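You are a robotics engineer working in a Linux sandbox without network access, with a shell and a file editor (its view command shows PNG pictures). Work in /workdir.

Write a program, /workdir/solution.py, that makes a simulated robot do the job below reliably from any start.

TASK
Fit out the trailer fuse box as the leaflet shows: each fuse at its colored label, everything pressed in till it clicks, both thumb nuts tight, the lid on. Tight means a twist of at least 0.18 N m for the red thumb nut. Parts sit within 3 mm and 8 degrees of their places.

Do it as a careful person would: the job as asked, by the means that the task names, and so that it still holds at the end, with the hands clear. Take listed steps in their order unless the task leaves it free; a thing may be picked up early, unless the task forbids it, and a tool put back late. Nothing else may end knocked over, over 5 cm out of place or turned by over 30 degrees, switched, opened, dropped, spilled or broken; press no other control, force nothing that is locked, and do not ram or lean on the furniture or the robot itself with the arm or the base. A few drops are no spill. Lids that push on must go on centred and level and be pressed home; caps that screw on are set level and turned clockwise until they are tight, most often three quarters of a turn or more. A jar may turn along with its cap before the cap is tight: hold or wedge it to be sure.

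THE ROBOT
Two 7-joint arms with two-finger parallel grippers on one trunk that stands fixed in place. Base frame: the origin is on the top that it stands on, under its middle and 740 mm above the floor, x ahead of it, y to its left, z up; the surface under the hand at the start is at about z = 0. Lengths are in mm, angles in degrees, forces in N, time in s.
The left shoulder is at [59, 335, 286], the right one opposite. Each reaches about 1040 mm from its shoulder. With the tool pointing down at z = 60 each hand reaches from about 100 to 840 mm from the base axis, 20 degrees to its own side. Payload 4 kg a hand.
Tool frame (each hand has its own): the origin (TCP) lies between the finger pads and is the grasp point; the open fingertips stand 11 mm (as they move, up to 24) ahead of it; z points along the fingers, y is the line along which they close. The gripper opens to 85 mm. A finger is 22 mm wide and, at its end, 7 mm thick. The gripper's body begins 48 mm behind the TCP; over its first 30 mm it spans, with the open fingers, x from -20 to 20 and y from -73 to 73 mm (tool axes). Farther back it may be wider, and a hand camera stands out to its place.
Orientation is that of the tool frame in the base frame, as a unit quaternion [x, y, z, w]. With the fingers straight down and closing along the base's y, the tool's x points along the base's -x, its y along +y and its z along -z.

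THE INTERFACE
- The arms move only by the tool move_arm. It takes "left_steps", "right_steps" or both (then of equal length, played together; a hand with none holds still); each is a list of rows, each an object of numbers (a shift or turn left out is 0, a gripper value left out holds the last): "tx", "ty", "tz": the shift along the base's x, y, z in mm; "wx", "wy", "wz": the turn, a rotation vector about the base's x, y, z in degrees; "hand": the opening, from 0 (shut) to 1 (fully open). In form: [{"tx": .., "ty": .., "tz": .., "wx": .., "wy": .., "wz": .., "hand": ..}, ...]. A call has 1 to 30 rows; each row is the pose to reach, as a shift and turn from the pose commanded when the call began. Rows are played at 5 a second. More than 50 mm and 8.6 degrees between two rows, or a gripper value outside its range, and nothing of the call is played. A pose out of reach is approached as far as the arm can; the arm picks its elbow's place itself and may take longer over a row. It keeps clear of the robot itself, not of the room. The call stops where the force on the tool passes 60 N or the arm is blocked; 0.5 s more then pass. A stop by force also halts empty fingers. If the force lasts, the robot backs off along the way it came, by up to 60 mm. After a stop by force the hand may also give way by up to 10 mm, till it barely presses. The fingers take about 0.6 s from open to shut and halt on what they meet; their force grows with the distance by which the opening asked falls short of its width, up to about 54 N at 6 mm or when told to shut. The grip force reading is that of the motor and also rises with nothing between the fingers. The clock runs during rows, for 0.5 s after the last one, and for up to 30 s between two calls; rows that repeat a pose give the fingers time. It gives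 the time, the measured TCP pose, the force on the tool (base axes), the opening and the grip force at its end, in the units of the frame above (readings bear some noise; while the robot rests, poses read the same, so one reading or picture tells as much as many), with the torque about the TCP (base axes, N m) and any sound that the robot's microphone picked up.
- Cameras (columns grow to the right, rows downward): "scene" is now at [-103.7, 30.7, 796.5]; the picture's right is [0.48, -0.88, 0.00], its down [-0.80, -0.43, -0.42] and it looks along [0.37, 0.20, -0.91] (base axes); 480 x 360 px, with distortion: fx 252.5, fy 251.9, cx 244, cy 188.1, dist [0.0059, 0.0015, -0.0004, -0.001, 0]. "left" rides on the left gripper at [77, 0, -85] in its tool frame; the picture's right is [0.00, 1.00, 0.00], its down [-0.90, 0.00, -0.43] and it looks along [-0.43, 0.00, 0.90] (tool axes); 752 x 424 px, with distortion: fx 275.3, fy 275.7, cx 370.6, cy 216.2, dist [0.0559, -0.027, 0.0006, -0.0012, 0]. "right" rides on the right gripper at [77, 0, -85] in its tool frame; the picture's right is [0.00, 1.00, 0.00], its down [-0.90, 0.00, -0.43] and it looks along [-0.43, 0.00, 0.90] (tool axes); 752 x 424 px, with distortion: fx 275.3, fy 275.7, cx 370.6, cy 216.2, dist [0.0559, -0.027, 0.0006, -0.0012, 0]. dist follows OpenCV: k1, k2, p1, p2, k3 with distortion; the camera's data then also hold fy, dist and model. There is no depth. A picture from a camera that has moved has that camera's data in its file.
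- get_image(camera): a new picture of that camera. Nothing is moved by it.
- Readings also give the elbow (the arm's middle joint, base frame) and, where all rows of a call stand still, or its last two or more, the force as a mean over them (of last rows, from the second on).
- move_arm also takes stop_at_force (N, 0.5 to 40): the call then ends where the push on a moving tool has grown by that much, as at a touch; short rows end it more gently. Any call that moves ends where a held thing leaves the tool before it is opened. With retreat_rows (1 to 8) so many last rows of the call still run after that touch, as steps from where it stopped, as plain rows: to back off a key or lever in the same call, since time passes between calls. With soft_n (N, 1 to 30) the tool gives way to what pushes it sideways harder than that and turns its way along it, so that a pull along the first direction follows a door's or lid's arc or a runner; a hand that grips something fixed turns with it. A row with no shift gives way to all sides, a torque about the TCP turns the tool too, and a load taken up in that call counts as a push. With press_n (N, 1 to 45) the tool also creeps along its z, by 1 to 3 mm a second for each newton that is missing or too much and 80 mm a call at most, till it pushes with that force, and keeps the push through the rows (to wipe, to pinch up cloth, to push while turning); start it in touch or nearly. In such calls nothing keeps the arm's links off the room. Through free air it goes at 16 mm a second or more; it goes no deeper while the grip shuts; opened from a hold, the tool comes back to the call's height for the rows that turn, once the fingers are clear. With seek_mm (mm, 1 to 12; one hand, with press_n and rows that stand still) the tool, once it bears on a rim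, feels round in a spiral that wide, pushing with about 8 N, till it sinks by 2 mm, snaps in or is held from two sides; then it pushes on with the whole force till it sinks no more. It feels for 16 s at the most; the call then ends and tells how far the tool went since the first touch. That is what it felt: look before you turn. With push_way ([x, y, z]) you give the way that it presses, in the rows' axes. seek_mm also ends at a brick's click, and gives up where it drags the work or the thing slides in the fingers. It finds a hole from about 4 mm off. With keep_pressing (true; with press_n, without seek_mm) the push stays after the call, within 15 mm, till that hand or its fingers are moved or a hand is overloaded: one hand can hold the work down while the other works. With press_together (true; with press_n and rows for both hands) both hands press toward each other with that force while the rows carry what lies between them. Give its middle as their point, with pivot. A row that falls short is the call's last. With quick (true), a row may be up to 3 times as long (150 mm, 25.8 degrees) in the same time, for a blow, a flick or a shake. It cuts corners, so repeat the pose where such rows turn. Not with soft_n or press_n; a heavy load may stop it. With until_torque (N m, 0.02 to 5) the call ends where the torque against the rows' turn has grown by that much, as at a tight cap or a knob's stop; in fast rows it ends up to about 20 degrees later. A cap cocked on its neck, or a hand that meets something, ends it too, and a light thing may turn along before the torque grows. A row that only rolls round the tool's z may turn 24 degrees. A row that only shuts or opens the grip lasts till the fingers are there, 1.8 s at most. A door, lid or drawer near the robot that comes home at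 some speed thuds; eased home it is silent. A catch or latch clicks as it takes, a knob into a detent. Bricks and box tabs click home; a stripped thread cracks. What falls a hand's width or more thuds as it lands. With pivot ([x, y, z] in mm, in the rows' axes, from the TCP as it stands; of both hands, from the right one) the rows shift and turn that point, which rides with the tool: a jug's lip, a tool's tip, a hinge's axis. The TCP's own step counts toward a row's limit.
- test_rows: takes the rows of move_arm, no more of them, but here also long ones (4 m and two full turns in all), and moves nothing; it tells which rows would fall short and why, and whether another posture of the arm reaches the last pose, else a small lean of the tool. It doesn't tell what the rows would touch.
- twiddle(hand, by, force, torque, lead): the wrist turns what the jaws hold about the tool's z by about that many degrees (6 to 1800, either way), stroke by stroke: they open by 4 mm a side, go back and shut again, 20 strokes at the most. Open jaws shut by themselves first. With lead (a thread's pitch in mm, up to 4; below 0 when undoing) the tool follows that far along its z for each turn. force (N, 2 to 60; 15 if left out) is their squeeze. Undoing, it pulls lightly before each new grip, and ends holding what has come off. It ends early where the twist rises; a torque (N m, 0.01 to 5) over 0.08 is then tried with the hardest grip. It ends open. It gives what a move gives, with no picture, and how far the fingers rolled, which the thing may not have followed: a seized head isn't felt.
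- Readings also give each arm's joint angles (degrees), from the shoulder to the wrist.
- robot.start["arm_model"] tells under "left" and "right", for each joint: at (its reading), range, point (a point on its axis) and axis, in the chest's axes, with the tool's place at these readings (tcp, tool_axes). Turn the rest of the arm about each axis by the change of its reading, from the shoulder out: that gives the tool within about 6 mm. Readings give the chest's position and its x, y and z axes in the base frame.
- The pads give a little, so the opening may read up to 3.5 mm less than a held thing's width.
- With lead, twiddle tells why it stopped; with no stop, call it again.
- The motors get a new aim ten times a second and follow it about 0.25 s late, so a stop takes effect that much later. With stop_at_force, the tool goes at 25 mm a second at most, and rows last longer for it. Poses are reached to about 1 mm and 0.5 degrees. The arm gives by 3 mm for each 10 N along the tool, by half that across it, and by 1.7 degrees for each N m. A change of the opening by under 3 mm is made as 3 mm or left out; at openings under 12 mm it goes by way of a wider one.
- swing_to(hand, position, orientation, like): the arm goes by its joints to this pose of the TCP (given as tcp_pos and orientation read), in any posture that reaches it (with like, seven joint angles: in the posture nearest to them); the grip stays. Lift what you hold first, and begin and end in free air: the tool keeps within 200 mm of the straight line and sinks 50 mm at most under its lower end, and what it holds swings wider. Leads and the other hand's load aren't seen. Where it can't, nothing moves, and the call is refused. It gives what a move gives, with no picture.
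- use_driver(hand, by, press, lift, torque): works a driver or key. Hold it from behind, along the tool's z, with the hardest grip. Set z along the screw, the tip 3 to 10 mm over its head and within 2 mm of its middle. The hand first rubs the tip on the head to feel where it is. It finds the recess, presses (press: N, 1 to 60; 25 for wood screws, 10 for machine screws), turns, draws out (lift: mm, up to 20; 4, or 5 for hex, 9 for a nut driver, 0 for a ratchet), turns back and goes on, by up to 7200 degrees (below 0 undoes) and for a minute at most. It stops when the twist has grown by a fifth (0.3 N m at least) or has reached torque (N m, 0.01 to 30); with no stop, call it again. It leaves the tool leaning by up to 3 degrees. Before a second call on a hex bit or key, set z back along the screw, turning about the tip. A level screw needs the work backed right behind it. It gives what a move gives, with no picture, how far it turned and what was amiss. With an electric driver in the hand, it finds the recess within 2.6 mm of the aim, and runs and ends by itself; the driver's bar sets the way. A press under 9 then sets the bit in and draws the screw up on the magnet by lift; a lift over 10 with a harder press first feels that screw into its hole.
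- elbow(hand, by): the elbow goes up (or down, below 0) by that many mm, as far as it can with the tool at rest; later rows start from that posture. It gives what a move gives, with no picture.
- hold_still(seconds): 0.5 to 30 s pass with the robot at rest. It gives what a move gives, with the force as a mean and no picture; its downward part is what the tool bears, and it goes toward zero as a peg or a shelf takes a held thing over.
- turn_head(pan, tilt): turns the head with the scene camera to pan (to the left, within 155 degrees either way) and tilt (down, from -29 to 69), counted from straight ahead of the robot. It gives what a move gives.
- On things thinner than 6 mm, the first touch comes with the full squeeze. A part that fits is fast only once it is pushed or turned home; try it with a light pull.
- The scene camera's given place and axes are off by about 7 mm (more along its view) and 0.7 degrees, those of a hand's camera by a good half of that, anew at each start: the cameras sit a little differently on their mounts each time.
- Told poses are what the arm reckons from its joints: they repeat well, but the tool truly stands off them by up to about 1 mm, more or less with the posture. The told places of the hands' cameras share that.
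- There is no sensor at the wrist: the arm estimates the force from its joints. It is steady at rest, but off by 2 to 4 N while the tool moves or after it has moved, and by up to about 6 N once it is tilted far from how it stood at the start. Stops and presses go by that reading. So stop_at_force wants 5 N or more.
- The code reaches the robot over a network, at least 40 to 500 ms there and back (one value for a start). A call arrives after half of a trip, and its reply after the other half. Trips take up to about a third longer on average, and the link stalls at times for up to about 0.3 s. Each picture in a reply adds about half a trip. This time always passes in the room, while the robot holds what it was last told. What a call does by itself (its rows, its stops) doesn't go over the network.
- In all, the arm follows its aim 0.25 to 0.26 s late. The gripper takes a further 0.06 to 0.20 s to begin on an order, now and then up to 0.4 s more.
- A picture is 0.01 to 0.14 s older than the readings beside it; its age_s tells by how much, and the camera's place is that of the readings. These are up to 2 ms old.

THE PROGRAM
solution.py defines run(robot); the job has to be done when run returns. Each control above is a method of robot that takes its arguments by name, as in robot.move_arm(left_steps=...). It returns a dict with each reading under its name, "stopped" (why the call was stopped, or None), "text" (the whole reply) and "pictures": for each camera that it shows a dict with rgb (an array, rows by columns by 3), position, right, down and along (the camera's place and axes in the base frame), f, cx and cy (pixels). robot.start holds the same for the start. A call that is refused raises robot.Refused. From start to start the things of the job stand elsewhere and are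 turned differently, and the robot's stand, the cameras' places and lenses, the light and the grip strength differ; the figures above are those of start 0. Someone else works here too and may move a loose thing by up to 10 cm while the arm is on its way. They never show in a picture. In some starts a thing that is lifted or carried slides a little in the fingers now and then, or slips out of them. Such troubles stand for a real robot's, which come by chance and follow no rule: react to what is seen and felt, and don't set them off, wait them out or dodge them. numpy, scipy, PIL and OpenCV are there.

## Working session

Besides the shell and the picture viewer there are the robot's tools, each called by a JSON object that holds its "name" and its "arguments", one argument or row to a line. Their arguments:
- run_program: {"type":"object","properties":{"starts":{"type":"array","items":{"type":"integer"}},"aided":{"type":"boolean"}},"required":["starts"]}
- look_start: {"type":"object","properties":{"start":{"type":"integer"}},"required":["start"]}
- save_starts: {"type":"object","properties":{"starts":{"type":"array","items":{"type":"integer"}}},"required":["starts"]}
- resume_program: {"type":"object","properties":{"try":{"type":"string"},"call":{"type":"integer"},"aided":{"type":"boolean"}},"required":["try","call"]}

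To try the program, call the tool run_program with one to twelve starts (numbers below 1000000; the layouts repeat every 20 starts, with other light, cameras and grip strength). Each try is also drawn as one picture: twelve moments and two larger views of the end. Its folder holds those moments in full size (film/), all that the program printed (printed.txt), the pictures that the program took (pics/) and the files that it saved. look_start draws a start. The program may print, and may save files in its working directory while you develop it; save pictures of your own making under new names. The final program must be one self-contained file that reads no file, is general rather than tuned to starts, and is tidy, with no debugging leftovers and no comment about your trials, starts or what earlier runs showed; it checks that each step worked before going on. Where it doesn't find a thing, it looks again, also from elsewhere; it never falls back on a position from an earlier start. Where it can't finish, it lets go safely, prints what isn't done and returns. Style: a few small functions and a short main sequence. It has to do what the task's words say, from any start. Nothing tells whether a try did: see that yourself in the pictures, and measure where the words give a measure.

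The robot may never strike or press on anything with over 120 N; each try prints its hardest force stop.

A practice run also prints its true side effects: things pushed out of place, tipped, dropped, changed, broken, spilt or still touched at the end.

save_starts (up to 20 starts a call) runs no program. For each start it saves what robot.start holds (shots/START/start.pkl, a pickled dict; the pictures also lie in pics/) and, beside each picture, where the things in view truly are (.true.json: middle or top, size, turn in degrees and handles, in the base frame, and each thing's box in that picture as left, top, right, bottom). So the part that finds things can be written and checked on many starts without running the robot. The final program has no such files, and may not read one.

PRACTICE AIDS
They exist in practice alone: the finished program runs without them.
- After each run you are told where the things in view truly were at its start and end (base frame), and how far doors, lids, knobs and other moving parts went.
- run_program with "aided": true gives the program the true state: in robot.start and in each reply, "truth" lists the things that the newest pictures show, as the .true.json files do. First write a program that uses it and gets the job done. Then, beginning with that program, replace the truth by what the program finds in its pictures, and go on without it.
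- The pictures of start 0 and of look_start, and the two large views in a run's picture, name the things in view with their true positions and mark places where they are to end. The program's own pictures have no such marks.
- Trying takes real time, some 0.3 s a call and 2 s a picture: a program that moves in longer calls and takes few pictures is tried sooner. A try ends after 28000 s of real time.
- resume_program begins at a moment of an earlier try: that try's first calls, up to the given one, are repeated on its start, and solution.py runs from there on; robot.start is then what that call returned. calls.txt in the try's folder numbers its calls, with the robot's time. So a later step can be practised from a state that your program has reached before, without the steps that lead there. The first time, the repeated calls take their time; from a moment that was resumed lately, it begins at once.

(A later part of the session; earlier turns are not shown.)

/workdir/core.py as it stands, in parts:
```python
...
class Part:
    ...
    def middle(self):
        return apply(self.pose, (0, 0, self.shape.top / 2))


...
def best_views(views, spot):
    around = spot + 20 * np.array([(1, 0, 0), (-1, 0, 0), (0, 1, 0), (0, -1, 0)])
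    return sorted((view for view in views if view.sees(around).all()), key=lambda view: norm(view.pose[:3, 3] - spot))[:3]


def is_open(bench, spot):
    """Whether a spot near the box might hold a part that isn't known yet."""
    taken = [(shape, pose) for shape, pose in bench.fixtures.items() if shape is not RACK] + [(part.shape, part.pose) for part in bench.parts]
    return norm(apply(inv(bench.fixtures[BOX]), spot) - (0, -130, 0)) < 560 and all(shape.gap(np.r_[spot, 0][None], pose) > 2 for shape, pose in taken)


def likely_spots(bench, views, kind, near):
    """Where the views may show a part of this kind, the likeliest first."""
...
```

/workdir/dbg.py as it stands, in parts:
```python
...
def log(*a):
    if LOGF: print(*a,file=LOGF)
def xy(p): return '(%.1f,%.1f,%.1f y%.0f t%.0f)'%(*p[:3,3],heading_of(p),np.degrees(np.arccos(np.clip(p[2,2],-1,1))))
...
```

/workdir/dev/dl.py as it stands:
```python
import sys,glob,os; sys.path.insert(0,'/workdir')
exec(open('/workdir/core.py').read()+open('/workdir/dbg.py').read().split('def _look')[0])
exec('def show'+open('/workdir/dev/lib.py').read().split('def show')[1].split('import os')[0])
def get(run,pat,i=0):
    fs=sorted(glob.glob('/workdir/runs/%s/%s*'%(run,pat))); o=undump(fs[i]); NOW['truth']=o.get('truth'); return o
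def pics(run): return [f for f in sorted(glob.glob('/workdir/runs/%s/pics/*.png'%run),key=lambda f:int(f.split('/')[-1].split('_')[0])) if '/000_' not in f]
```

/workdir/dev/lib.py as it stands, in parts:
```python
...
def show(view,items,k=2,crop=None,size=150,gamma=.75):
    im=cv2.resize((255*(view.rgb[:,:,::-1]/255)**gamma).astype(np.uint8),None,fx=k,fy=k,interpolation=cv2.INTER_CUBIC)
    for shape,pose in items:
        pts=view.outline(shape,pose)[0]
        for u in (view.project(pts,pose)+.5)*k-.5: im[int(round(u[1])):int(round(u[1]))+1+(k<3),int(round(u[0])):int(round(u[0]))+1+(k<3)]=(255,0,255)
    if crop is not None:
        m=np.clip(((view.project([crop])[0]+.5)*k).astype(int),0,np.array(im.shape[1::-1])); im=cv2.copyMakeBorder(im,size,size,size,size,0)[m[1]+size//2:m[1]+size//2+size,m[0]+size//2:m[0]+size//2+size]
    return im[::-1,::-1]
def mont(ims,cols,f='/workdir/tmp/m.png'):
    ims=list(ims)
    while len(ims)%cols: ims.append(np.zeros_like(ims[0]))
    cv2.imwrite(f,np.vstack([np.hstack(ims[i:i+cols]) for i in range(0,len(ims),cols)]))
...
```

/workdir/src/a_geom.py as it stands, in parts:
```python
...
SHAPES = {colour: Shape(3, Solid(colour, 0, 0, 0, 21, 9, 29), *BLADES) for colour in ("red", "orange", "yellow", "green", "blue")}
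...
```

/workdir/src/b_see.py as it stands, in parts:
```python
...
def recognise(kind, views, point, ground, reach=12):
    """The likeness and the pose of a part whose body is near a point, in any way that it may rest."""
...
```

{"name": "run_program", "arguments": {
  "starts": [1,2,3,4,7,8,11,19],
  "aided": true
}}

```text
start 1: the program ran to its end; ended at 2107 s after 988 calls; force stops 0; side effects: none; picture: runs/021_start1/film.png
truly, at the start (base frame, mm): main fuse middle [207.0, -10.0, 29.0], turned 0.0 degrees; green blade fuse middle [260.0, -116.0, 27.0], turned -90.0 degrees; yellow blade fuse middle [305.0, -70.0, 27.0], turned -90.0 degrees; circuit breaker middle [305.0, -162.0, 32.0], turned -90.0 degrees; orange blade fuse middle [252.0, 117.0, 9.0], turned 0.0 degrees; blue blade fuse middle [305.0, -24.0, 27.0], turned -90.0 degrees; red blade fuse middle [260.0, -24.0, 27.0], turned -90.0 degrees; orange blade fuse middle [392.0, 140.0, 5.0], turned 152.0 degrees; yellow blade fuse middle [260.0, -70.0, 27.0], turned -90.0 degrees; green blade fuse middle [305.0, -116.0, 27.0], turned -90.0 degrees; circuit breaker middle [260.0, -162.0, 32.0], turned -90.0 degrees; plug-in relay middle [320.0, -240.0, 14.0], turned 127.0 degrees; turn signal flasher middle [151.0, -185.0, 14.0], turned -76.0 degrees; plug-in relay middle [129.0, 74.0, 14.0], turned -33.0 degrees; plug-in relay middle [302.0, 87.0, 18.0], turned 87.0 degrees; red thumb nut middle [207.0, -100.0, 32.0], turned -90.0 degrees
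truly, at the end (base frame, mm): main fuse middle [249.0, 120.0, 36.0], turned -89.0 degrees; yellow blade fuse middle [203.0, 270.0, 40.0], turned -90.0 degrees; circuit breaker middle [203.0, 190.0, 45.0], turned -90.0 degrees; orange blade fuse middle [244.0, 230.0, 40.0], turned 90.0 degrees; blue blade fuse middle [244.0, 190.0, 40.0], turned -90.0 degrees; red blade fuse middle [203.0, 350.0, 40.0], turned -90.0 degrees; orange blade fuse middle [203.0, 310.0, 40.0], turned 90.0 degrees; green blade fuse middle [203.0, 230.0, 40.0], turned -90.0 degrees; circuit breaker middle [244.0, 270.0, 45.0], turned -90.0 degrees; plug-in relay middle [295.0, 192.0, 43.0], turned -90.0 degrees; turn signal flasher middle [296.0, 296.0, 45.0], turned -90.0 degrees; plug-in relay middle [295.0, 348.0, 43.0], turned -90.0 degrees; plug-in relay middle [296.0, 244.0, 43.0], turned -90.0 degrees; red thumb nut middle [281.0, 120.0, 41.0], turned -93.0 degrees; red thumb nut middle [219.0, 120.0, 41.0], turned 121.0 degrees; fuse box lid middle [250.0, 270.0, 53.0], turned 90.0 degrees

start 2: the program ran to its end; ended at 2091 s after 1013 calls; force stops 0; side effects: none; picture: runs/021_start2/film.png
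truly, at the start (base frame, mm): main fuse middle [307.0, -10.0, 29.0], turned 0.0 degrees; green blade fuse middle [360.0, -116.0, 27.0], turned -90.0 degrees; yellow blade fuse middle [405.0, -70.0, 27.0], turned -90.0 degrees; circuit breaker middle [405.0, -162.0, 32.0], turned -90.0 degrees; orange blade fuse middle [360.0, 22.0, 27.0], turned -90.0 degrees; blue blade fuse middle [614.0, -24.0, 5.0], turned 122.0 degrees; red blade fuse middle [360.0, -24.0, 27.0], turned -90.0 degrees; orange blade fuse middle [485.0, 188.0, 5.0], turned -98.0 degrees; yellow blade fuse middle [360.0, -70.0, 27.0], turned -90.0 degrees; green blade fuse middle [405.0, -116.0, 27.0], turned -90.0 degrees; circuit breaker middle [360.0, -162.0, 32.0], turned -90.0 degrees; plug-in relay middle [543.0, 3.0, 14.0], turned 127.0 degrees; turn signal flasher middle [251.0, -86.0, 14.0], turned -69.0 degrees; plug-in relay middle [356.0, 97.0, 18.0], turned 88.0 degrees; plug-in relay middle [340.0, -222.0, 14.0], turned -52.0 degrees; red thumb nut middle [307.0, -100.0, 32.0], turned -90.0 degrees
truly, at the end (base frame, mm): main fuse middle [349.0, 121.0, 36.0], turned 90.0 degrees; green blade fuse middle [344.0, 350.0, 40.0], turned -90.0 degrees; yellow blade fuse middle [303.0, 270.0, 40.0], turned 90.0 degrees; circuit breaker middle [303.0, 190.0, 45.0], turned -90.0 degrees; orange blade fuse middle [344.0, 230.0, 40.0], turned -90.0 degrees; blue blade fuse middle [344.0, 191.0, 41.0], turned 90.0 degrees; red blade fuse middle [303.0, 350.0, 40.0], turned -90.0 degrees; orange blade fuse middle [303.0, 310.0, 40.0], turned 90.0 degrees; yellow blade fuse middle [344.0, 310.0, 40.0], turned 90.0 degrees; green blade fuse middle [303.0, 230.0, 40.0], turned -90.0 degrees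; circuit breaker middle [344.0, 270.0, 45.0], turned -90.0 degrees; plug-in relay middle [395.0, 244.0, 43.0], turned -90.0 degrees; turn signal flasher middle [396.0, 296.0, 45.0], turned -89.0 degrees; plug-in relay middle [395.0, 348.0, 43.0], turned -90.0 degrees; plug-in relay middle [396.0, 192.0, 43.0], turned -90.0 degrees; red thumb nut middle [381.0, 120.0, 41.0], turned -98.0 degrees

start 3: the program ran to its end; ended at 3015 s after 1433 calls; force stops 0; side effects: none; picture: runs/021_start3/film.png
truly, at the start (base frame, mm): main fuse middle [307.0, -10.0, 29.0], turned 0.0 degrees; green blade fuse middle [360.0, -116.0, 27.0], turned -90.0 degrees; yellow blade fuse middle [405.0, -70.0, 27.0], turned -90.0 degrees; circuit breaker middle [405.0, -162.0, 32.0], turned -90.0 degrees; orange blade fuse middle [389.0, 77.0, 7.0], turned 43.0 degrees; blue blade fuse middle [462.0, -45.0, 20.0], turned 90.0 degrees; red blade fuse middle [360.0, -24.0, 27.0], turned -90.0 degrees; orange blade fuse middle [487.0, 141.0, 5.0], turned 67.0 degrees; yellow blade fuse middle [360.0, -70.0, 27.0], turned -90.0 degrees; green blade fuse middle [640.0, -43.0, 5.0], turned 15.0 degrees; circuit breaker middle [360.0, -162.0, 32.0], turned -90.0 degrees; plug-in relay middle [254.0, -66.0, 14.0], turned 66.0 degrees; turn signal flasher middle [214.0, 47.0, 14.0], turned 115.0 degrees; plug-in relay middle [397.0, -243.0, 14.0], turned -29.0 degrees; plug-in relay middle [303.0, 89.0, 18.0], turned -93.0 degrees; red thumb nut middle [307.0, -100.0, 32.0], turned -90.0 degrees
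truly, at the end (base frame, mm): main fuse middle [349.0, 119.0, 36.0], turned 90.0 degrees; green blade fuse middle [344.0, 351.0, 40.0], turned -90.0 degrees; yellow blade fuse middle [303.0, 270.0, 40.0], turned 90.0 degrees; circuit breaker middle [303.0, 190.0, 45.0], turned -90.0 degrees; orange blade fuse middle [303.0, 310.0, 40.0], turned 90.0 degrees; blue blade fuse middle [344.0, 190.0, 40.0], turned 90.0 degrees; red blade fuse middle [303.0, 351.0, 40.0], turned -90.0 degrees; orange blade fuse middle [344.0, 230.0, 40.0], turned 90.0 degrees; yellow blade fuse middle [344.0, 310.0, 40.0], turned -90.0 degrees; green blade fuse middle [303.0, 230.0, 40.0], turned 90.0 degrees; circuit breaker middle [344.0, 270.0, 45.0], turned -90.0 degrees; plug-in relay middle [395.0, 245.0, 43.0], turned -90.0 degrees; turn signal flasher middle [201.0, 69.0, 22.0], turned 168.0 degrees; plug-in relay middle [395.0, 348.0, 43.0], turned -90.0 degrees; plug-in relay middle [395.0, 192.0, 43.0], turned -90.0 degrees; red thumb nut middle [381.0, 120.0, 41.0], turned -91.0 degrees
flasher at (47, 26): stopped in row 2 (right hand): the held thing left the tool; the commanded pose is now the measured one
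flasher at (47, 26): no flasher is to be found
flasher at (47, 26): no flasher is to be found
flasher at (47, 26): no flasher is to be found
Not done: flasher at (47, 26)
orange at (-47, 40): the fingers met something on their way

start 4: the program ran to its end; ended at 3281 s after 1472 calls; force stops 0; side effects: none; picture: runs/021_start4/film.png
truly, at the start (base frame, mm): main fuse middle [206.0, -21.0, 29.0], turned -2.0 degrees; green blade fuse middle [255.0, -129.0, 27.0], turned -92.0 degrees; yellow blade fuse middle [301.0, -85.0, 27.0], turned -92.0 degrees; circuit breaker middle [298.0, -177.0, 32.0], turned -92.0 degrees; orange blade fuse middle [260.0, 9.0, 27.0], turned -92.0 degrees; blue blade fuse middle [303.0, -39.0, 27.0], turned -92.0 degrees; red blade fuse middle [258.0, -37.0, 27.0], turned -92.0 degrees; orange blade fuse middle [250.0, 87.0, 9.0], turned -58.0 degrees; yellow blade fuse middle [256.0, -83.0, 27.0], turned -92.0 degrees; green blade fuse middle [299.0, -131.0, 27.0], turned -92.0 degrees; circuit breaker middle [253.0, -175.0, 32.0], turned -92.0 degrees; plug-in relay middle [437.0, -171.0, 14.0], turned 174.0 degrees; turn signal flasher middle [338.0, 69.0, 14.0], turned 180.0 degrees; plug-in relay middle [118.0, 51.0, 14.0], turned 119.0 degrees; plug-in relay middle [126.0, 101.0, 14.0], turned 75.0 degrees; red thumb nut middle [202.0, -111.0, 32.0], turned -92.0 degrees
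truly, at the end (base frame, mm): main fuse middle [249.0, 120.0, 36.0], turned -89.0 degrees; green blade fuse middle [244.0, 350.0, 40.0], turned -90.0 degrees; yellow blade fuse middle [203.0, 270.0, 40.0], turned -90.0 degrees; circuit breaker middle [203.0, 190.0, 45.0], turned -90.0 degrees; orange blade fuse middle [244.0, 230.0, 40.0], turned -90.0 degrees; blue blade fuse middle [244.0, 190.0, 40.0], turned -90.0 degrees; red blade fuse middle [203.0, 350.0, 40.0], turned -90.0 degrees; orange blade fuse middle [203.0, 310.0, 42.0], turned 90.0 degrees; yellow blade fuse middle [244.0, 310.0, 40.0], turned -90.0 degrees; green blade fuse middle [203.0, 230.0, 40.0], turned -90.0 degrees; circuit breaker middle [244.0, 270.0, 45.0], turned -90.0 degrees; plug-in relay middle [295.0, 192.0, 43.0], turned -90.0 degrees; turn signal flasher middle [296.0, 296.0, 45.0], turned -90.0 degrees; plug-in relay middle [295.0, 244.0, 43.0], turned -90.0 degrees; plug-in relay middle [296.0, 348.0, 43.0], turned -90.0 degrees; red thumb nut middle [281.0, 120.0, 41.0], turned 32.0 degrees
orange at (-47, 40): it doesn't go in
orange at (-47, 40): no orange is to be found
orange at (-47, 40): no orange is to be found
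orange at (-47, 40): no orange is to be found
Not done: orange at (-47, 40)

start 7: the program ran to its end; ended at 2231 s after 984 calls; force stops 0; side effects: none; picture: runs/021_start7/film.png
truly, at the start (base frame, mm): main fuse middle [307.0, -10.0, 29.0], turned 0.0 degrees; green blade fuse middle [360.0, -116.0, 27.0], turned -90.0 degrees; yellow blade fuse middle [405.0, -70.0, 27.0], turned -90.0 degrees; circuit breaker middle [405.0, -162.0, 32.0], turned -90.0 degrees; orange blade fuse middle [392.0, 78.0, 7.0], turned -93.0 degrees; blue blade fuse middle [405.0, -24.0, 27.0], turned -90.0 degrees; red blade fuse middle [360.0, -24.0, 27.0], turned -90.0 degrees; orange blade fuse middle [488.0, 80.0, 5.0], turned -107.0 degrees; yellow blade fuse middle [360.0, -70.0, 27.0], turned -90.0 degrees; green blade fuse middle [405.0, -116.0, 27.0], turned -90.0 degrees; circuit breaker middle [360.0, -162.0, 32.0], turned -90.0 degrees; plug-in relay middle [311.0, -216.0, 14.0], turned 13.0 degrees; turn signal flasher middle [541.0, -92.0, 14.0], turned -12.0 degrees; plug-in relay middle [351.0, 140.0, 18.0], turned -51.0 degrees; plug-in relay middle [247.0, -82.0, 14.0], turned 6.0 degrees; red thumb nut middle [307.0, -100.0, 32.0], turned -90.0 degrees
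truly, at the end (base frame, mm): main fuse middle [351.0, 119.0, 36.0], turned -90.0 degrees; green blade fuse middle [344.0, 350.0, 40.0], turned -90.0 degrees; yellow blade fuse middle [303.0, 270.0, 40.0], turned -90.0 degrees; circuit breaker middle [303.0, 190.0, 45.0], turned -90.0 degrees; orange blade fuse middle [303.0, 310.0, 40.0], turned 90.0 degrees; blue blade fuse middle [344.0, 190.0, 40.0], turned -90.0 degrees; red blade fuse middle [303.0, 350.0, 40.0], turned 90.0 degrees; orange blade fuse middle [344.0, 230.0, 40.0], turned 90.0 degrees; yellow blade fuse middle [344.0, 310.0, 40.0], turned 90.0 degrees; green blade fuse middle [303.0, 230.0, 40.0], turned -90.0 degrees; circuit breaker middle [344.0, 270.0, 45.0], turned -90.0 degrees; plug-in relay middle [396.0, 192.0, 43.0], turned -90.0 degrees; turn signal flasher middle [396.0, 296.0, 45.0], turned -91.0 degrees; plug-in relay middle [395.0, 244.0, 43.0], turned -90.0 degrees; plug-in relay middle [396.0, 348.0, 43.0], turned -90.0 degrees; red thumb nut middle [381.0, 120.0, 42.0], turned -85.0 degrees

start 8: the program ran to its end; ended at 4211 s after 2034 calls; force stops 1, the hardest at 60 N; side effects: none; picture: runs/021_start8/film.png
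truly, at the start (base frame, mm): main fuse middle [212.0, -395.0, 29.0], turned 17.0 degrees; green blade fuse middle [293.0, -480.0, 27.0], turned -73.0 degrees; yellow blade fuse middle [370.0, -393.0, 19.0], turned -73.0 degrees; circuit breaker middle [350.0, -511.0, 32.0], turned -73.0 degrees; orange blade fuse middle [341.0, -235.0, 5.0], turned 88.0 degrees; blue blade fuse middle [523.0, -358.0, 5.0], turned 132.0 degrees; red blade fuse middle [267.0, -392.0, 27.0], turned -73.0 degrees; orange blade fuse middle [500.0, -225.0, 5.0], turned 64.0 degrees; yellow blade fuse middle [280.0, -436.0, 27.0], turned -73.0 degrees; green blade fuse middle [337.0, -467.0, 27.0], turned -73.0 degrees; circuit breaker middle [307.0, -524.0, 32.0], turned -73.0 degrees; plug-in relay middle [448.0, -448.0, 14.0], turned -148.0 degrees; turn signal flasher middle [422.0, -571.0, 15.0], turned -117.0 degrees; plug-in relay middle [468.0, -217.0, 14.0], turned -34.0 degrees; plug-in relay middle [452.0, -82.0, 14.0], turned -153.0 degrees; red thumb nut middle [238.0, -481.0, 32.0], turned -73.0 degrees
truly, at the end (base frame, mm): main fuse middle [349.0, -179.0, 36.0], turned 90.0 degrees; green blade fuse middle [344.0, 50.0, 40.0], turned 90.0 degrees; yellow blade fuse middle [303.0, -30.0, 40.0], turned 90.0 degrees; circuit breaker middle [303.0, -110.0, 45.0], turned 90.0 degrees; orange blade fuse middle [303.0, 10.0, 40.0], turned 90.0 degrees; blue blade fuse middle [344.0, -110.0, 40.0], turned 90.0 degrees; red blade fuse middle [303.0, 50.0, 40.0], turned -90.0 degrees; orange blade fuse middle [344.0, -69.0, 40.0], turned 90.0 degrees; yellow blade fuse middle [344.0, 10.0, 40.0], turned 90.0 degrees; green blade fuse middle [303.0, -70.0, 40.0], turned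 90.0 degrees; circuit breaker middle [344.0, -30.0, 45.0], turned 90.0 degrees; plug-in relay middle [396.0, -56.0, 43.0], turned -90.0 degrees; turn signal flasher middle [173.0, -31.0, 15.0], turned 34.0 degrees; plug-in relay middle [396.0, 48.0, 43.0], turned -90.0 degrees; plug-in relay middle [396.0, -108.0, 43.0], turned -90.0 degrees; red thumb nut middle [319.0, -180.0, 41.0], turned 57.0 degrees
flasher at (47, 26): it doesn't go in
flasher at (47, 26): it doesn't go in
flasher at (47, 26): it doesn't go in
flasher at (47, 26): it doesn't go in
Not done: flasher at (47, 26)

start 11: the program ran to its end; ended at 3910 s after 2070 calls; force stops 0; side effects: none; picture: runs/021_start11/film.png
truly, at the start (base frame, mm): main fuse middle [307.0, -10.0, 29.0], turned 0.0 degrees; green blade fuse middle [360.0, -116.0, 27.0], turned -90.0 degrees; yellow blade fuse middle [605.0, 2.0, 5.0], turned 42.0 degrees; circuit breaker middle [405.0, -162.0, 32.0], turned -90.0 degrees; orange blade fuse middle [360.0, 22.0, 27.0], turned -90.0 degrees; blue blade fuse middle [405.0, -24.0, 27.0], turned -90.0 degrees; red blade fuse middle [360.0, -24.0, 27.0], turned -90.0 degrees; orange blade fuse middle [396.0, 91.0, 9.0], turned 89.0 degrees; yellow blade fuse middle [360.0, -70.0, 27.0], turned -90.0 degrees; green blade fuse middle [405.0, -116.0, 27.0], turned -90.0 degrees; circuit breaker middle [360.0, -162.0, 32.0], turned -90.0 degrees; plug-in relay middle [290.0, 145.0, 19.0], turned 90.0 degrees; turn signal flasher middle [339.0, -239.0, 14.0], turned 173.0 degrees; plug-in relay middle [452.0, 213.0, 14.0], turned -156.0 degrees; plug-in relay middle [462.0, -219.0, 14.0], turned -51.0 degrees; red thumb nut middle [307.0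, -100.0, 32.0], turned -90.0 degrees
truly, at the end (base frame, mm): main fuse middle [351.0, 120.0, 36.0], turned -91.0 degrees; green blade fuse middle [344.0, 351.0, 40.0], turned 90.0 degrees; yellow blade fuse middle [303.0, 270.0, 40.0], turned 90.0 degrees; circuit breaker middle [303.0, 190.0, 45.0], turned -90.0 degrees; blue blade fuse middle [344.0, 190.0, 40.0], turned -90.0 degrees; red blade fuse middle [303.0, 350.0, 40.0], turned 90.0 degrees; orange blade fuse middle [303.0, 310.0, 40.0], turned 90.0 degrees; yellow blade fuse middle [344.0, 310.0, 40.0], turned -90.0 degrees; green blade fuse middle [303.0, 230.0, 40.0], turned -90.0 degrees; circuit breaker middle [344.0, 270.0, 45.0], turned -90.0 degrees; plug-in relay middle [395.0, 192.0, 43.0], turned -90.0 degrees; turn signal flasher middle [188.0, -6.0, 15.0], turned -175.0 degrees; plug-in relay middle [396.0, 348.0, 43.0], turned -90.0 degrees; plug-in relay middle [396.0, 244.0, 43.0], turned -90.0 degrees; red thumb nut middle [381.0, 120.0, 41.0], turned -110.0 degrees; red thumb nut middle [319.0, 120.0, 41.0], turned -128.0 degrees
flasher at (47, 26): it doesn't go in
flasher at (47, 26): it doesn't go in
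flasher at (47, 26): it doesn't go in
flasher at (47, 26): it doesn't go in
Not done: flasher at (47, 26)
relay at (47, -78): it doesn't go in
relay at (47, -78): it doesn't go in

start 19: the program ran to its end; ended at 2475 s after 1014 calls; force stops 0; side effects: none; picture: runs/021_start19/film.png
truly, at the start (base frame, mm): main fuse middle [139.0, -12.0, 29.0], turned -45.0 degrees; green blade fuse middle [102.0, -124.0, 27.0], turned -135.0 degrees; yellow blade fuse middle [166.0, -124.0, 27.0], turned -135.0 degrees; circuit breaker middle [101.0, -189.0, 32.0], turned -135.0 degrees; orange blade fuse middle [255.0, -10.0, 7.0], turned 69.0 degrees; blue blade fuse middle [199.0, -91.0, 27.0], turned -135.0 degrees; red blade fuse middle [167.0, -59.0, 27.0], turned -135.0 degrees; orange blade fuse middle [397.0, 3.0, 5.0], turned -33.0 degrees; yellow blade fuse middle [134.0, -92.0, 27.0], turned -135.0 degrees; green blade fuse middle [246.0, -231.0, 5.0], turned 121.0 degrees; circuit breaker middle [69.0, -157.0, 32.0], turned -135.0 degrees; plug-in relay middle [-8.0, -175.0, 14.0], turned 32.0 degrees; turn signal flasher middle [37.0, -217.0, 14.0], turned -102.0 degrees; plug-in relay middle [193.0, 145.0, 14.0], turned -43.0 degrees; plug-in relay middle [95.0, 53.0, 14.0], turned 58.0 degrees; red thumb nut middle [76.0, -76.0, 32.0], turned -135.0 degrees
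truly, at the end (base frame, mm): main fuse middle [261.0, 50.0, 36.0], turned -135.0 degrees; green blade fuse middle [420.0, 216.0, 40.0], turned 45.0 degrees; yellow blade fuse middle [334.0, 189.0, 40.0], turned 45.0 degrees; circuit breaker middle [278.0, 132.0, 45.0], turned 45.0 degrees; orange blade fuse middle [363.0, 217.0, 40.0], turned -135.0 degrees; blue blade fuse middle [307.0, 103.0, 40.0], turned -135.0 degrees; red blade fuse middle [391.0, 245.0, 40.0], turned -135.0 degrees; orange blade fuse middle [335.0, 132.0, 40.0], turned 45.0 degrees; green blade fuse middle [306.0, 161.0, 40.0], turned 45.0 degrees; circuit breaker middle [363.0, 160.0, 45.0], turned -135.0 degrees; plug-in relay middle [381.0, 105.0, 43.0], turned -135.0 degrees; turn signal flasher middle [418.0, 142.0, 45.0], turned -135.0 degrees; plug-in relay middle [455.0, 179.0, 43.0], turned -135.0 degrees; plug-in relay middle [344.0, 68.0, 43.0], turned -135.0 degrees; red thumb nut middle [284.0, 28.0, 41.0], turned -139.0 degrees; red thumb nut middle [240.0, 71.0, 41.0], turned 84.0 degrees
```

```bash
cd /workdir; cat > lg <<'E'
#!/bin/sh
# lg run fromstep tostep [pattern] : condensed log (default: only events)
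awk -v a="$2" -v b="${3:-$2}" '/^STEP/{p=($2>=a&&$2<=b)} p' runs/$1/log.txt | grep "${4:-^STEP\| ! \|< measure\|< plan_[a-z]* (\|< pick\|< check\|< peek\|< press\|STOP.*left\|> set_down\|> survey\|HEARD}" | sed 's/  */ /g; s/np.float64//g; s/\[ /[/g; s/; the commanded.*//' | cut -c1-${W:-135}
E
./lg 021_start8 1 | head -42; ./lg 021_start2 8 | tail -2
```

```text
STEP 1 flasher at (47, 26) call 114 clock 336.1 cpu 48
 < measure ('flasher', True, 'est [420 -570 18] y-82 t99 | err [-1.6 0.7 3.2] true y-117.0 t98')
 < plan_pick ('right', 'hand over', (44.0), '(426.1,-569.8,32.5 y-26 t165)')
 < pick right hand over grip [-15.5 0. 2.5] est [421 -570 68] y-80 t99 | err [-1.1 0.8 3.1] true y-119.0 t99
 < check_hold 0.28 0.29 [-2.7 0.4 -2.8][0. 2.8 0. ] right hand over grip [-15.5 0. 2.5] est [410 15 145] y90 t45 | err [-0.8 -3.3 2.2] 
 < check_key [17.5 15.6 18.4 15. ]
 < peek left fit grip [-0. 0. 38.3] est [395 -5 59] y-0 t0 | err [-2.7 -1.2 0.2] true y89.0 t2 seat y-0
 < press #183 n30 False [-1.1 -0.2 -0.6] F [-10.8 0.5 50.1] 
 < press #216 n32 False [0.4 -0.2 -1. ] F [-1. 1.1 51.8] 
 < press #244 n27 False [-2.6 0.5 4.4] F [-12.9 1.7 51. ] 
 < press #273 n28 False [-0.4 1. 3.7] F [-3.1 4. 50.6] 
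 < press #303 n29 False [-0.5 -0.2 3.6] F [-5.3 2.2 51.2] 
 < press #334 n30 False [-0.6 -0.4 2.6] F [-4.1 0. 51. ] 
 < press #364 n29 False [0.5 -0. 5.8] F [-0.3 2.7 51.7] 
 < peek left fit grip [-0. 0. 38.3] est [395 -5 59] y-0 t0 | err [-3.6 -1.1 -5.5] true y90.0 t20 seat y-0
 < press #409 n37 False [-1.2 -0.4 2.8] F [-9.5 4.1 50.7] 
 < press #439 n29 False [-0.1 0.3 2.7] F [-5.1 4.1 52.7] 
 < press #466 n26 False [0.1 0.4 7.5] F [-1.6 1.1 50.6] 
 < press #494 n27 False [-0.8 0.5 3. ] F [-7.5 5.9 50.4] 
 < press #523 n28 False [-0.5 -0.7 3.1] F [-6.8 0.1 51.4] 
 < press #553 n29 False [0.8 -0.6 2.6] F [-1.8 0.6 52.5] 
 < press #582 n28 False [1.3 0. 5.5] F [5.1 1.9 50.7] 
 > set_down 
 < plan_pick ('left', 'hand over', (44.0), '(156.5,6.1,29.3 y-60 t180)')
 < measure ('flasher', False, 'est [160 0 16] y-60 t90 | err [-22. 36. 0.5] true y30.0 t98')
 < measure ('flasher', True, 'est [181 -38 18] y127 t98 | err [-0.9 -2. 2.6] true y30.0 t98')
 < plan_pick ('right', 'hand over', (44.0), '(179.0,-33.5,32.2 y119 t171)')
 < pick right hand over grip [-15.4 0. 2.5] est [181 -38 68] y128 t98 | err [-0.4 -0.7 2.1] true y31.0 t98
 < check_hold 0.28 0.28 [-0.6 0.5 0.2][0. -1.5 0. ] right hand over grip [-15.4 0. 2.5] est [410 15 145] y90 t45 | err [-0.4 -2.1 1. ] 
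 < check_key [16.4 10.8 16.7 7.5]
 < peek left fit grip [0. 0. 38.3] est [396 -5 59] y-0 t0 | err [-1.5 -0.8 0.4] true y90.0 t1 seat y-0
 < press #661 n29 False [0.5 -0.8 3.1] F [-2.9 -3.6 51.1] 
 < press #675 n13 False [1.2 0.5 10.5] F [0.5 4.1 23.1] 
 < press #704 n28 False [-1.1 0.2 2.6] F [-10. 1.9 50.9] 
 < press #733 n28 False [0.5 0.9 2.2] F [0. 7.6 50.3] 
 < press #765 n31 False [0.7 -0.7 0.3] F [0.3 -1.9 50.6] 
 < press #794 n28 False [2.5 -0.3 6.3] F [17.3 1.9 51. ] 
 < press #826 n31 False [-1.8 0.3 -2.6] F [-12. 0.6 50.3] 
 < peek left fit grip [0. 0. 38.3] est [395 -5 60] y-0 t0 | err [-1.9 -1. -5.5] true y90.0 t7 seat y-0
 < press #868 n34 False [0.5 0.3 -2.8] F [-0.1 4.2 52.9] 
 < press #904 n35 False [2.3 -0.1 -3.7] F [10.6 0.3 50.9] 
 < press #937 n32 False [-0.7 0.1 -4.1] F [-7.4 4.4 50.1] 
 < press #651 n31 False [-0.3 0.2 0.9] F [-4.3 -1.6 51.9] 
 < press #669 n17 True [-0.3 -3.3 1.2] F [-2.6 -25.2 33.1] 
```

```bash
cd /workdir; W=200 ./lg 021_start2 8 | tail -7 | head -5; W=200 ./lg 021_start4 10 | head -26;  W=200 ./lg 021_start11 3 | grep -v "press.*n1[0-9] "; W=200 ./lg 021_start3 1 | head -20
```

```text
 < check_hold 0.27 0.35 [0.5 0.1 -1.3][0. 5.7 -0. ] left hand over grip [-19. -0. 2.7] est [410 -15 138] y-90 t45 | err [-0. 1.4 0.9] true y0.0 t45
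 < peek right fit grip [0. 0. 32.] est [344 191 55] y0 t0 | err [0.3 -1.1 0.9] true y90.0 t0 seat y0
 < press #561 n33 False [-0.2 -0.5 2.6] F [-2.2 -6.1 52.2] 
 < press #590 n28 False [0.6 -0.8 2.8] F [1.5 -9.8 50.5] 
 < press #619 n28 False [-1.4 -0.9 2.4] F [-10.6 -9.8 52.4] 
STEP 10 orange at (-47, 40) call 605 clock 1056.7 cpu 65
 < measure ('orange', True, 'est [250 87 8] y79 t97 | err [0.2 -0.1 -0.6] true y-58.0 t97')
 < plan_pick ('left', 'hand over', (40.0), '(251.3,84.6,27.0 y31 t170)')
 < pick left hand over grip [-19. 0. 2.6] est [249 87 58] y81 t97 | err [-0.7 1.2 -0.9] true y-58.0 t96
 < check_hold 0.36 0.36 [-1.3 0.4 -0.2][-0. 1. 0.] left hand over grip [-19. 0. 2.6] est [410 -85 138] y-90 t45 | err [-1.7 -0.8 -1.1] true y-3.0 t45
 < peek right fit grip [0. 0. 32.] est [203 310 54] y0 t0 | err [-0.4 -2.3 -0.8] true y90.0 t1 seat y0
 < press #681 n37 False [0.1 -1.8 -0.5] F [-0.8 -15.8 51.8] 
 < press #711 n29 False [1. -2.1 -0.3] F [5.1 -18.3 50.5] 
 < press #743 n31 False [-1.2 -2. -1. ] F [-7.6 -15.2 54. ] 
 < press #775 n31 False [0. -0.1 -1. ] F [-0.6 -3.8 50.1] 
 < press #805 n29 False [-0. -3.8 -1.1] F [-0.9 -30.2 50.4] 
 < press #838 n32 False [2.6 -2. -1.3] F [16.1 -16.1 50.8] 
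 < press #869 n30 False [-2.5 -1.7 -1. ] F [-17.9 -16.3 50.8] 
 < measure ('orange', False, 'est [195 310 40] y9 t133 | err [-8. -0.1 -1.5] true y90.0 t3')
 > survey 
 > survey 
 < measure ('orange', False, 'est [195 313 52] y64 t138 | err [-7.8 2.9 9.9] true y90.0 t3')
 > survey 
 < measure ('orange', False, 'est [199 309 49] y2 t141 | err [-4.4 -1.4 6.6] true y90.0 t3')
 > survey 
 > survey 
 > survey 
 > survey 
 > survey 
 < measure ('orange', False, 'est [175 -130 36] y2 t96 | err [-69.4 -359.9 -3.9] true y-90.0 t0')
 < measure ('orange', False, 'est [195 314 44] y-67 t105 | err [-7.8 3.7 2.2] true y90.0 t3')
STEP 3 relay at (47, -78) call 1078 clock 1802.1 cpu 72
 < measure ('relay', True, 'est [291 148 21] y-89 t90 | err [0.6 2.6 1.8] true y90.0 t90')
 < plan_shift ('left', 'shift', (39.0), (55.0), '(290.6,144.8,35.1 y-89 t175)')
 < pick left shift grip [3.9 -14.7 7.5] est [291 148 70] y-85 t90 | err [-0.2 4.4 0.1] true y95.0 t90
 > set_down 
 < plan_pick ('left', 'hand over', (47.0), '(190.0,-125.0,29.0 y-90 t180)')
 < measure ('relay', True, 'est [194 -120 14] y1 t90 | err [-0.8 -0.5 -1. ] true y180.0 t90')
 < plan_pick ('left', 'hand over', (47.0), '(194.3,-125.5,29.0 y-89 t180)')
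 < pick left hand over grip [-1.5 -15.8 2.5] est [194 -117 63] y6 t90 | err [0.2 3.1 -1.7] true y-175.0 t90
 < check_hold 0.13 0.17 [0.9 -1.5 -0.5][3.9 0. 0. ] left hand over grip [-1.5 -15.8 2.5] est [410 -15 142] y180 t45 | err [0.2 -3.1 1. ] true y-1.0 t45
 < peek right fit grip [0. 0. 35.3] est [396 192 57] y0 t0 | err [-0.4 -1. 2.1] true y180.0 t1 seat y-0
 < peek right fit grip [0. 0. 35.3] est [396 192 57] y0 t0 | err [-0.3 -0.8 2. ] true y-180.0 t1 seat y-0
 > set_down 
 < plan_pick ('left', 'fit', 44, '(189.2,-118.7,47.3 y-60 t180)')
 < measure ('relay', True, 'est [190 -121 20] y30 t0 | err [-0.4 -0.6 -0.5] true y-60.0 t0')
 < plan_pick ('left', 'fit', 44, '(190.9,-119.8,47.3 y-150 t180)')
 < pick left fit grip [-0. -0. 35.7] est [191 -120 69] y30 t0 | err [0.5 0.7 -0.5] true y-60.0 t0
 < peek left fit grip [-0. -0. 35.7] est [396 192 57] y0 t0 | err [0.9 0. -0.6] true y-90.0 t0 seat y0
 < press #1400 n20 True [0.3 -0. 0.4] F [2. -0.2 29.3] 
STEP 1 flasher at (47, 26) call 173 clock 332.9 cpu 47
 < measure ('flasher', True, 'est [214 46 14] y23 t90 | err [-0.1 -0.7 0. ] true y115.0 t91')
 < plan_pick ('right', 'hand over', (47.0), '(216.6,39.9,29.0 y113 t180)')
 #191 377s move_ r n2 -> [216.6 40.4 79.3] F [-0.2 -0.2 0. ] w 0.0 STOP the held thing left the tool
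 ! pick stopped in row 2 (right hand): the held thing left the tool
 > survey 
 > survey 
 > survey 
 > survey 
 > survey 
 > survey 
 > survey 
 > survey 
 > survey 
```

```bash
cd /workdir; ./lg 021_start3 1 1 "recognise\|take_stock\|#18[89]\|#19[01]" | head -16; ls runs/021_start3 | grep take_stock | head -8 | tr '\n' ' '; cd dev; cat > t33.py <<'E'
from dl import *
o=get('021_start3','a_02*take_stock'); b,views,kind=o['args'][:3]; print(len(views),o['args'][2:])
spot=np.array([201,69,22.]); print(is_open(b,spot),[(p.kind,p.middle.round()) for p in b.parts if norm(p.middle-spot)<90],likely_spots(b,views,kind,spot)[:3])
r=recognise(kind,best_views(views,spot),spot,b.ground); print(r[0],xy(r[1]))
mont([show(v,[(SHAPES[kind],r[1])],4,spot,300) for v in best_views(views,spot)],3)
E
python t33.py
```

```text
 < recognise ('flasher', '0.37', '(219.0,38.2,14.0 y23 t90)')
 < take_stock ('flasher', ['(219.0,38.2,14.0 y23 t90)'])
 #188 372s move_ r n2 -> [216.2 40.5 79.1] F [0. -0.1 1. ] w 47.2 
 #189 375s move_ r n3 {'stop_at_force': 12} -> [216.4 40.3 28.8] F [0.2 2.3 1.1] w 47.2 
 #190 376s move_ r n2 -> [216.4 40.3 29. ] F [-0.4 2.9 1.6] w 30.5 
 #191 377s move_ r n2 -> [216.6 40.4 79.3] F [-0.2 -0.2 0. ] w 0.0 STOP the held thing left the tool
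 < take_stock ('flasher', [])
 < take_stock ('flasher', [])
 < take_stock ('flasher', [])
 < take_stock ('flasher', [])
 < take_stock ('flasher', [])
 < take_stock ('flasher', [])
 < take_stock ('flasher', [])
 < take_stock ('flasher', [])
 < take_stock ('flasher', [])
 < take_stock ('flasher', [])
a_0057_take_stock.pk a_0065_take_stock.pk a_0184_take_stock.pk a_0206_take_stock.pk a_0234_take_stock.pk a_0262_take_stock.pk a_0290_take_stock.pk a_0292_take_stock.pk 17 ('flasher',)
True [] [array([210.,  60.,  17.])]
0.33721909932587885 (218.1,38.5,14.4 y23 t88)
```

View /workdir/tmp/m.png

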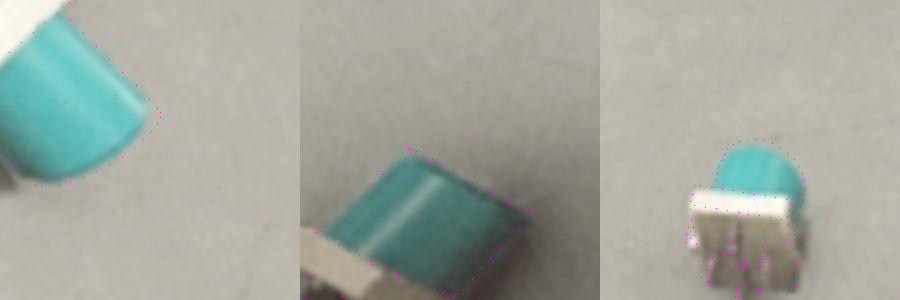

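```bash
cd /workdir && ls && wc -l src/*.py dbg.py cfg.py
```

```text
base.py
build.sh
cfg.py
core.py
dbg.py
dev
exp1.py
exp2.py
explore.py
lg
old
pics
rec.py
runs
shots
solution.py
src
start0
tmp
  179 src/a_geom.py
  294 src/b_see.py
  155 src/c_arm.py
  140 src/d_bench.py
  176 src/e_find.py
  295 src/f_handle.py
  128 src/g_job.py
  130 dbg.py
    1 cfg.py
 1498 total
```

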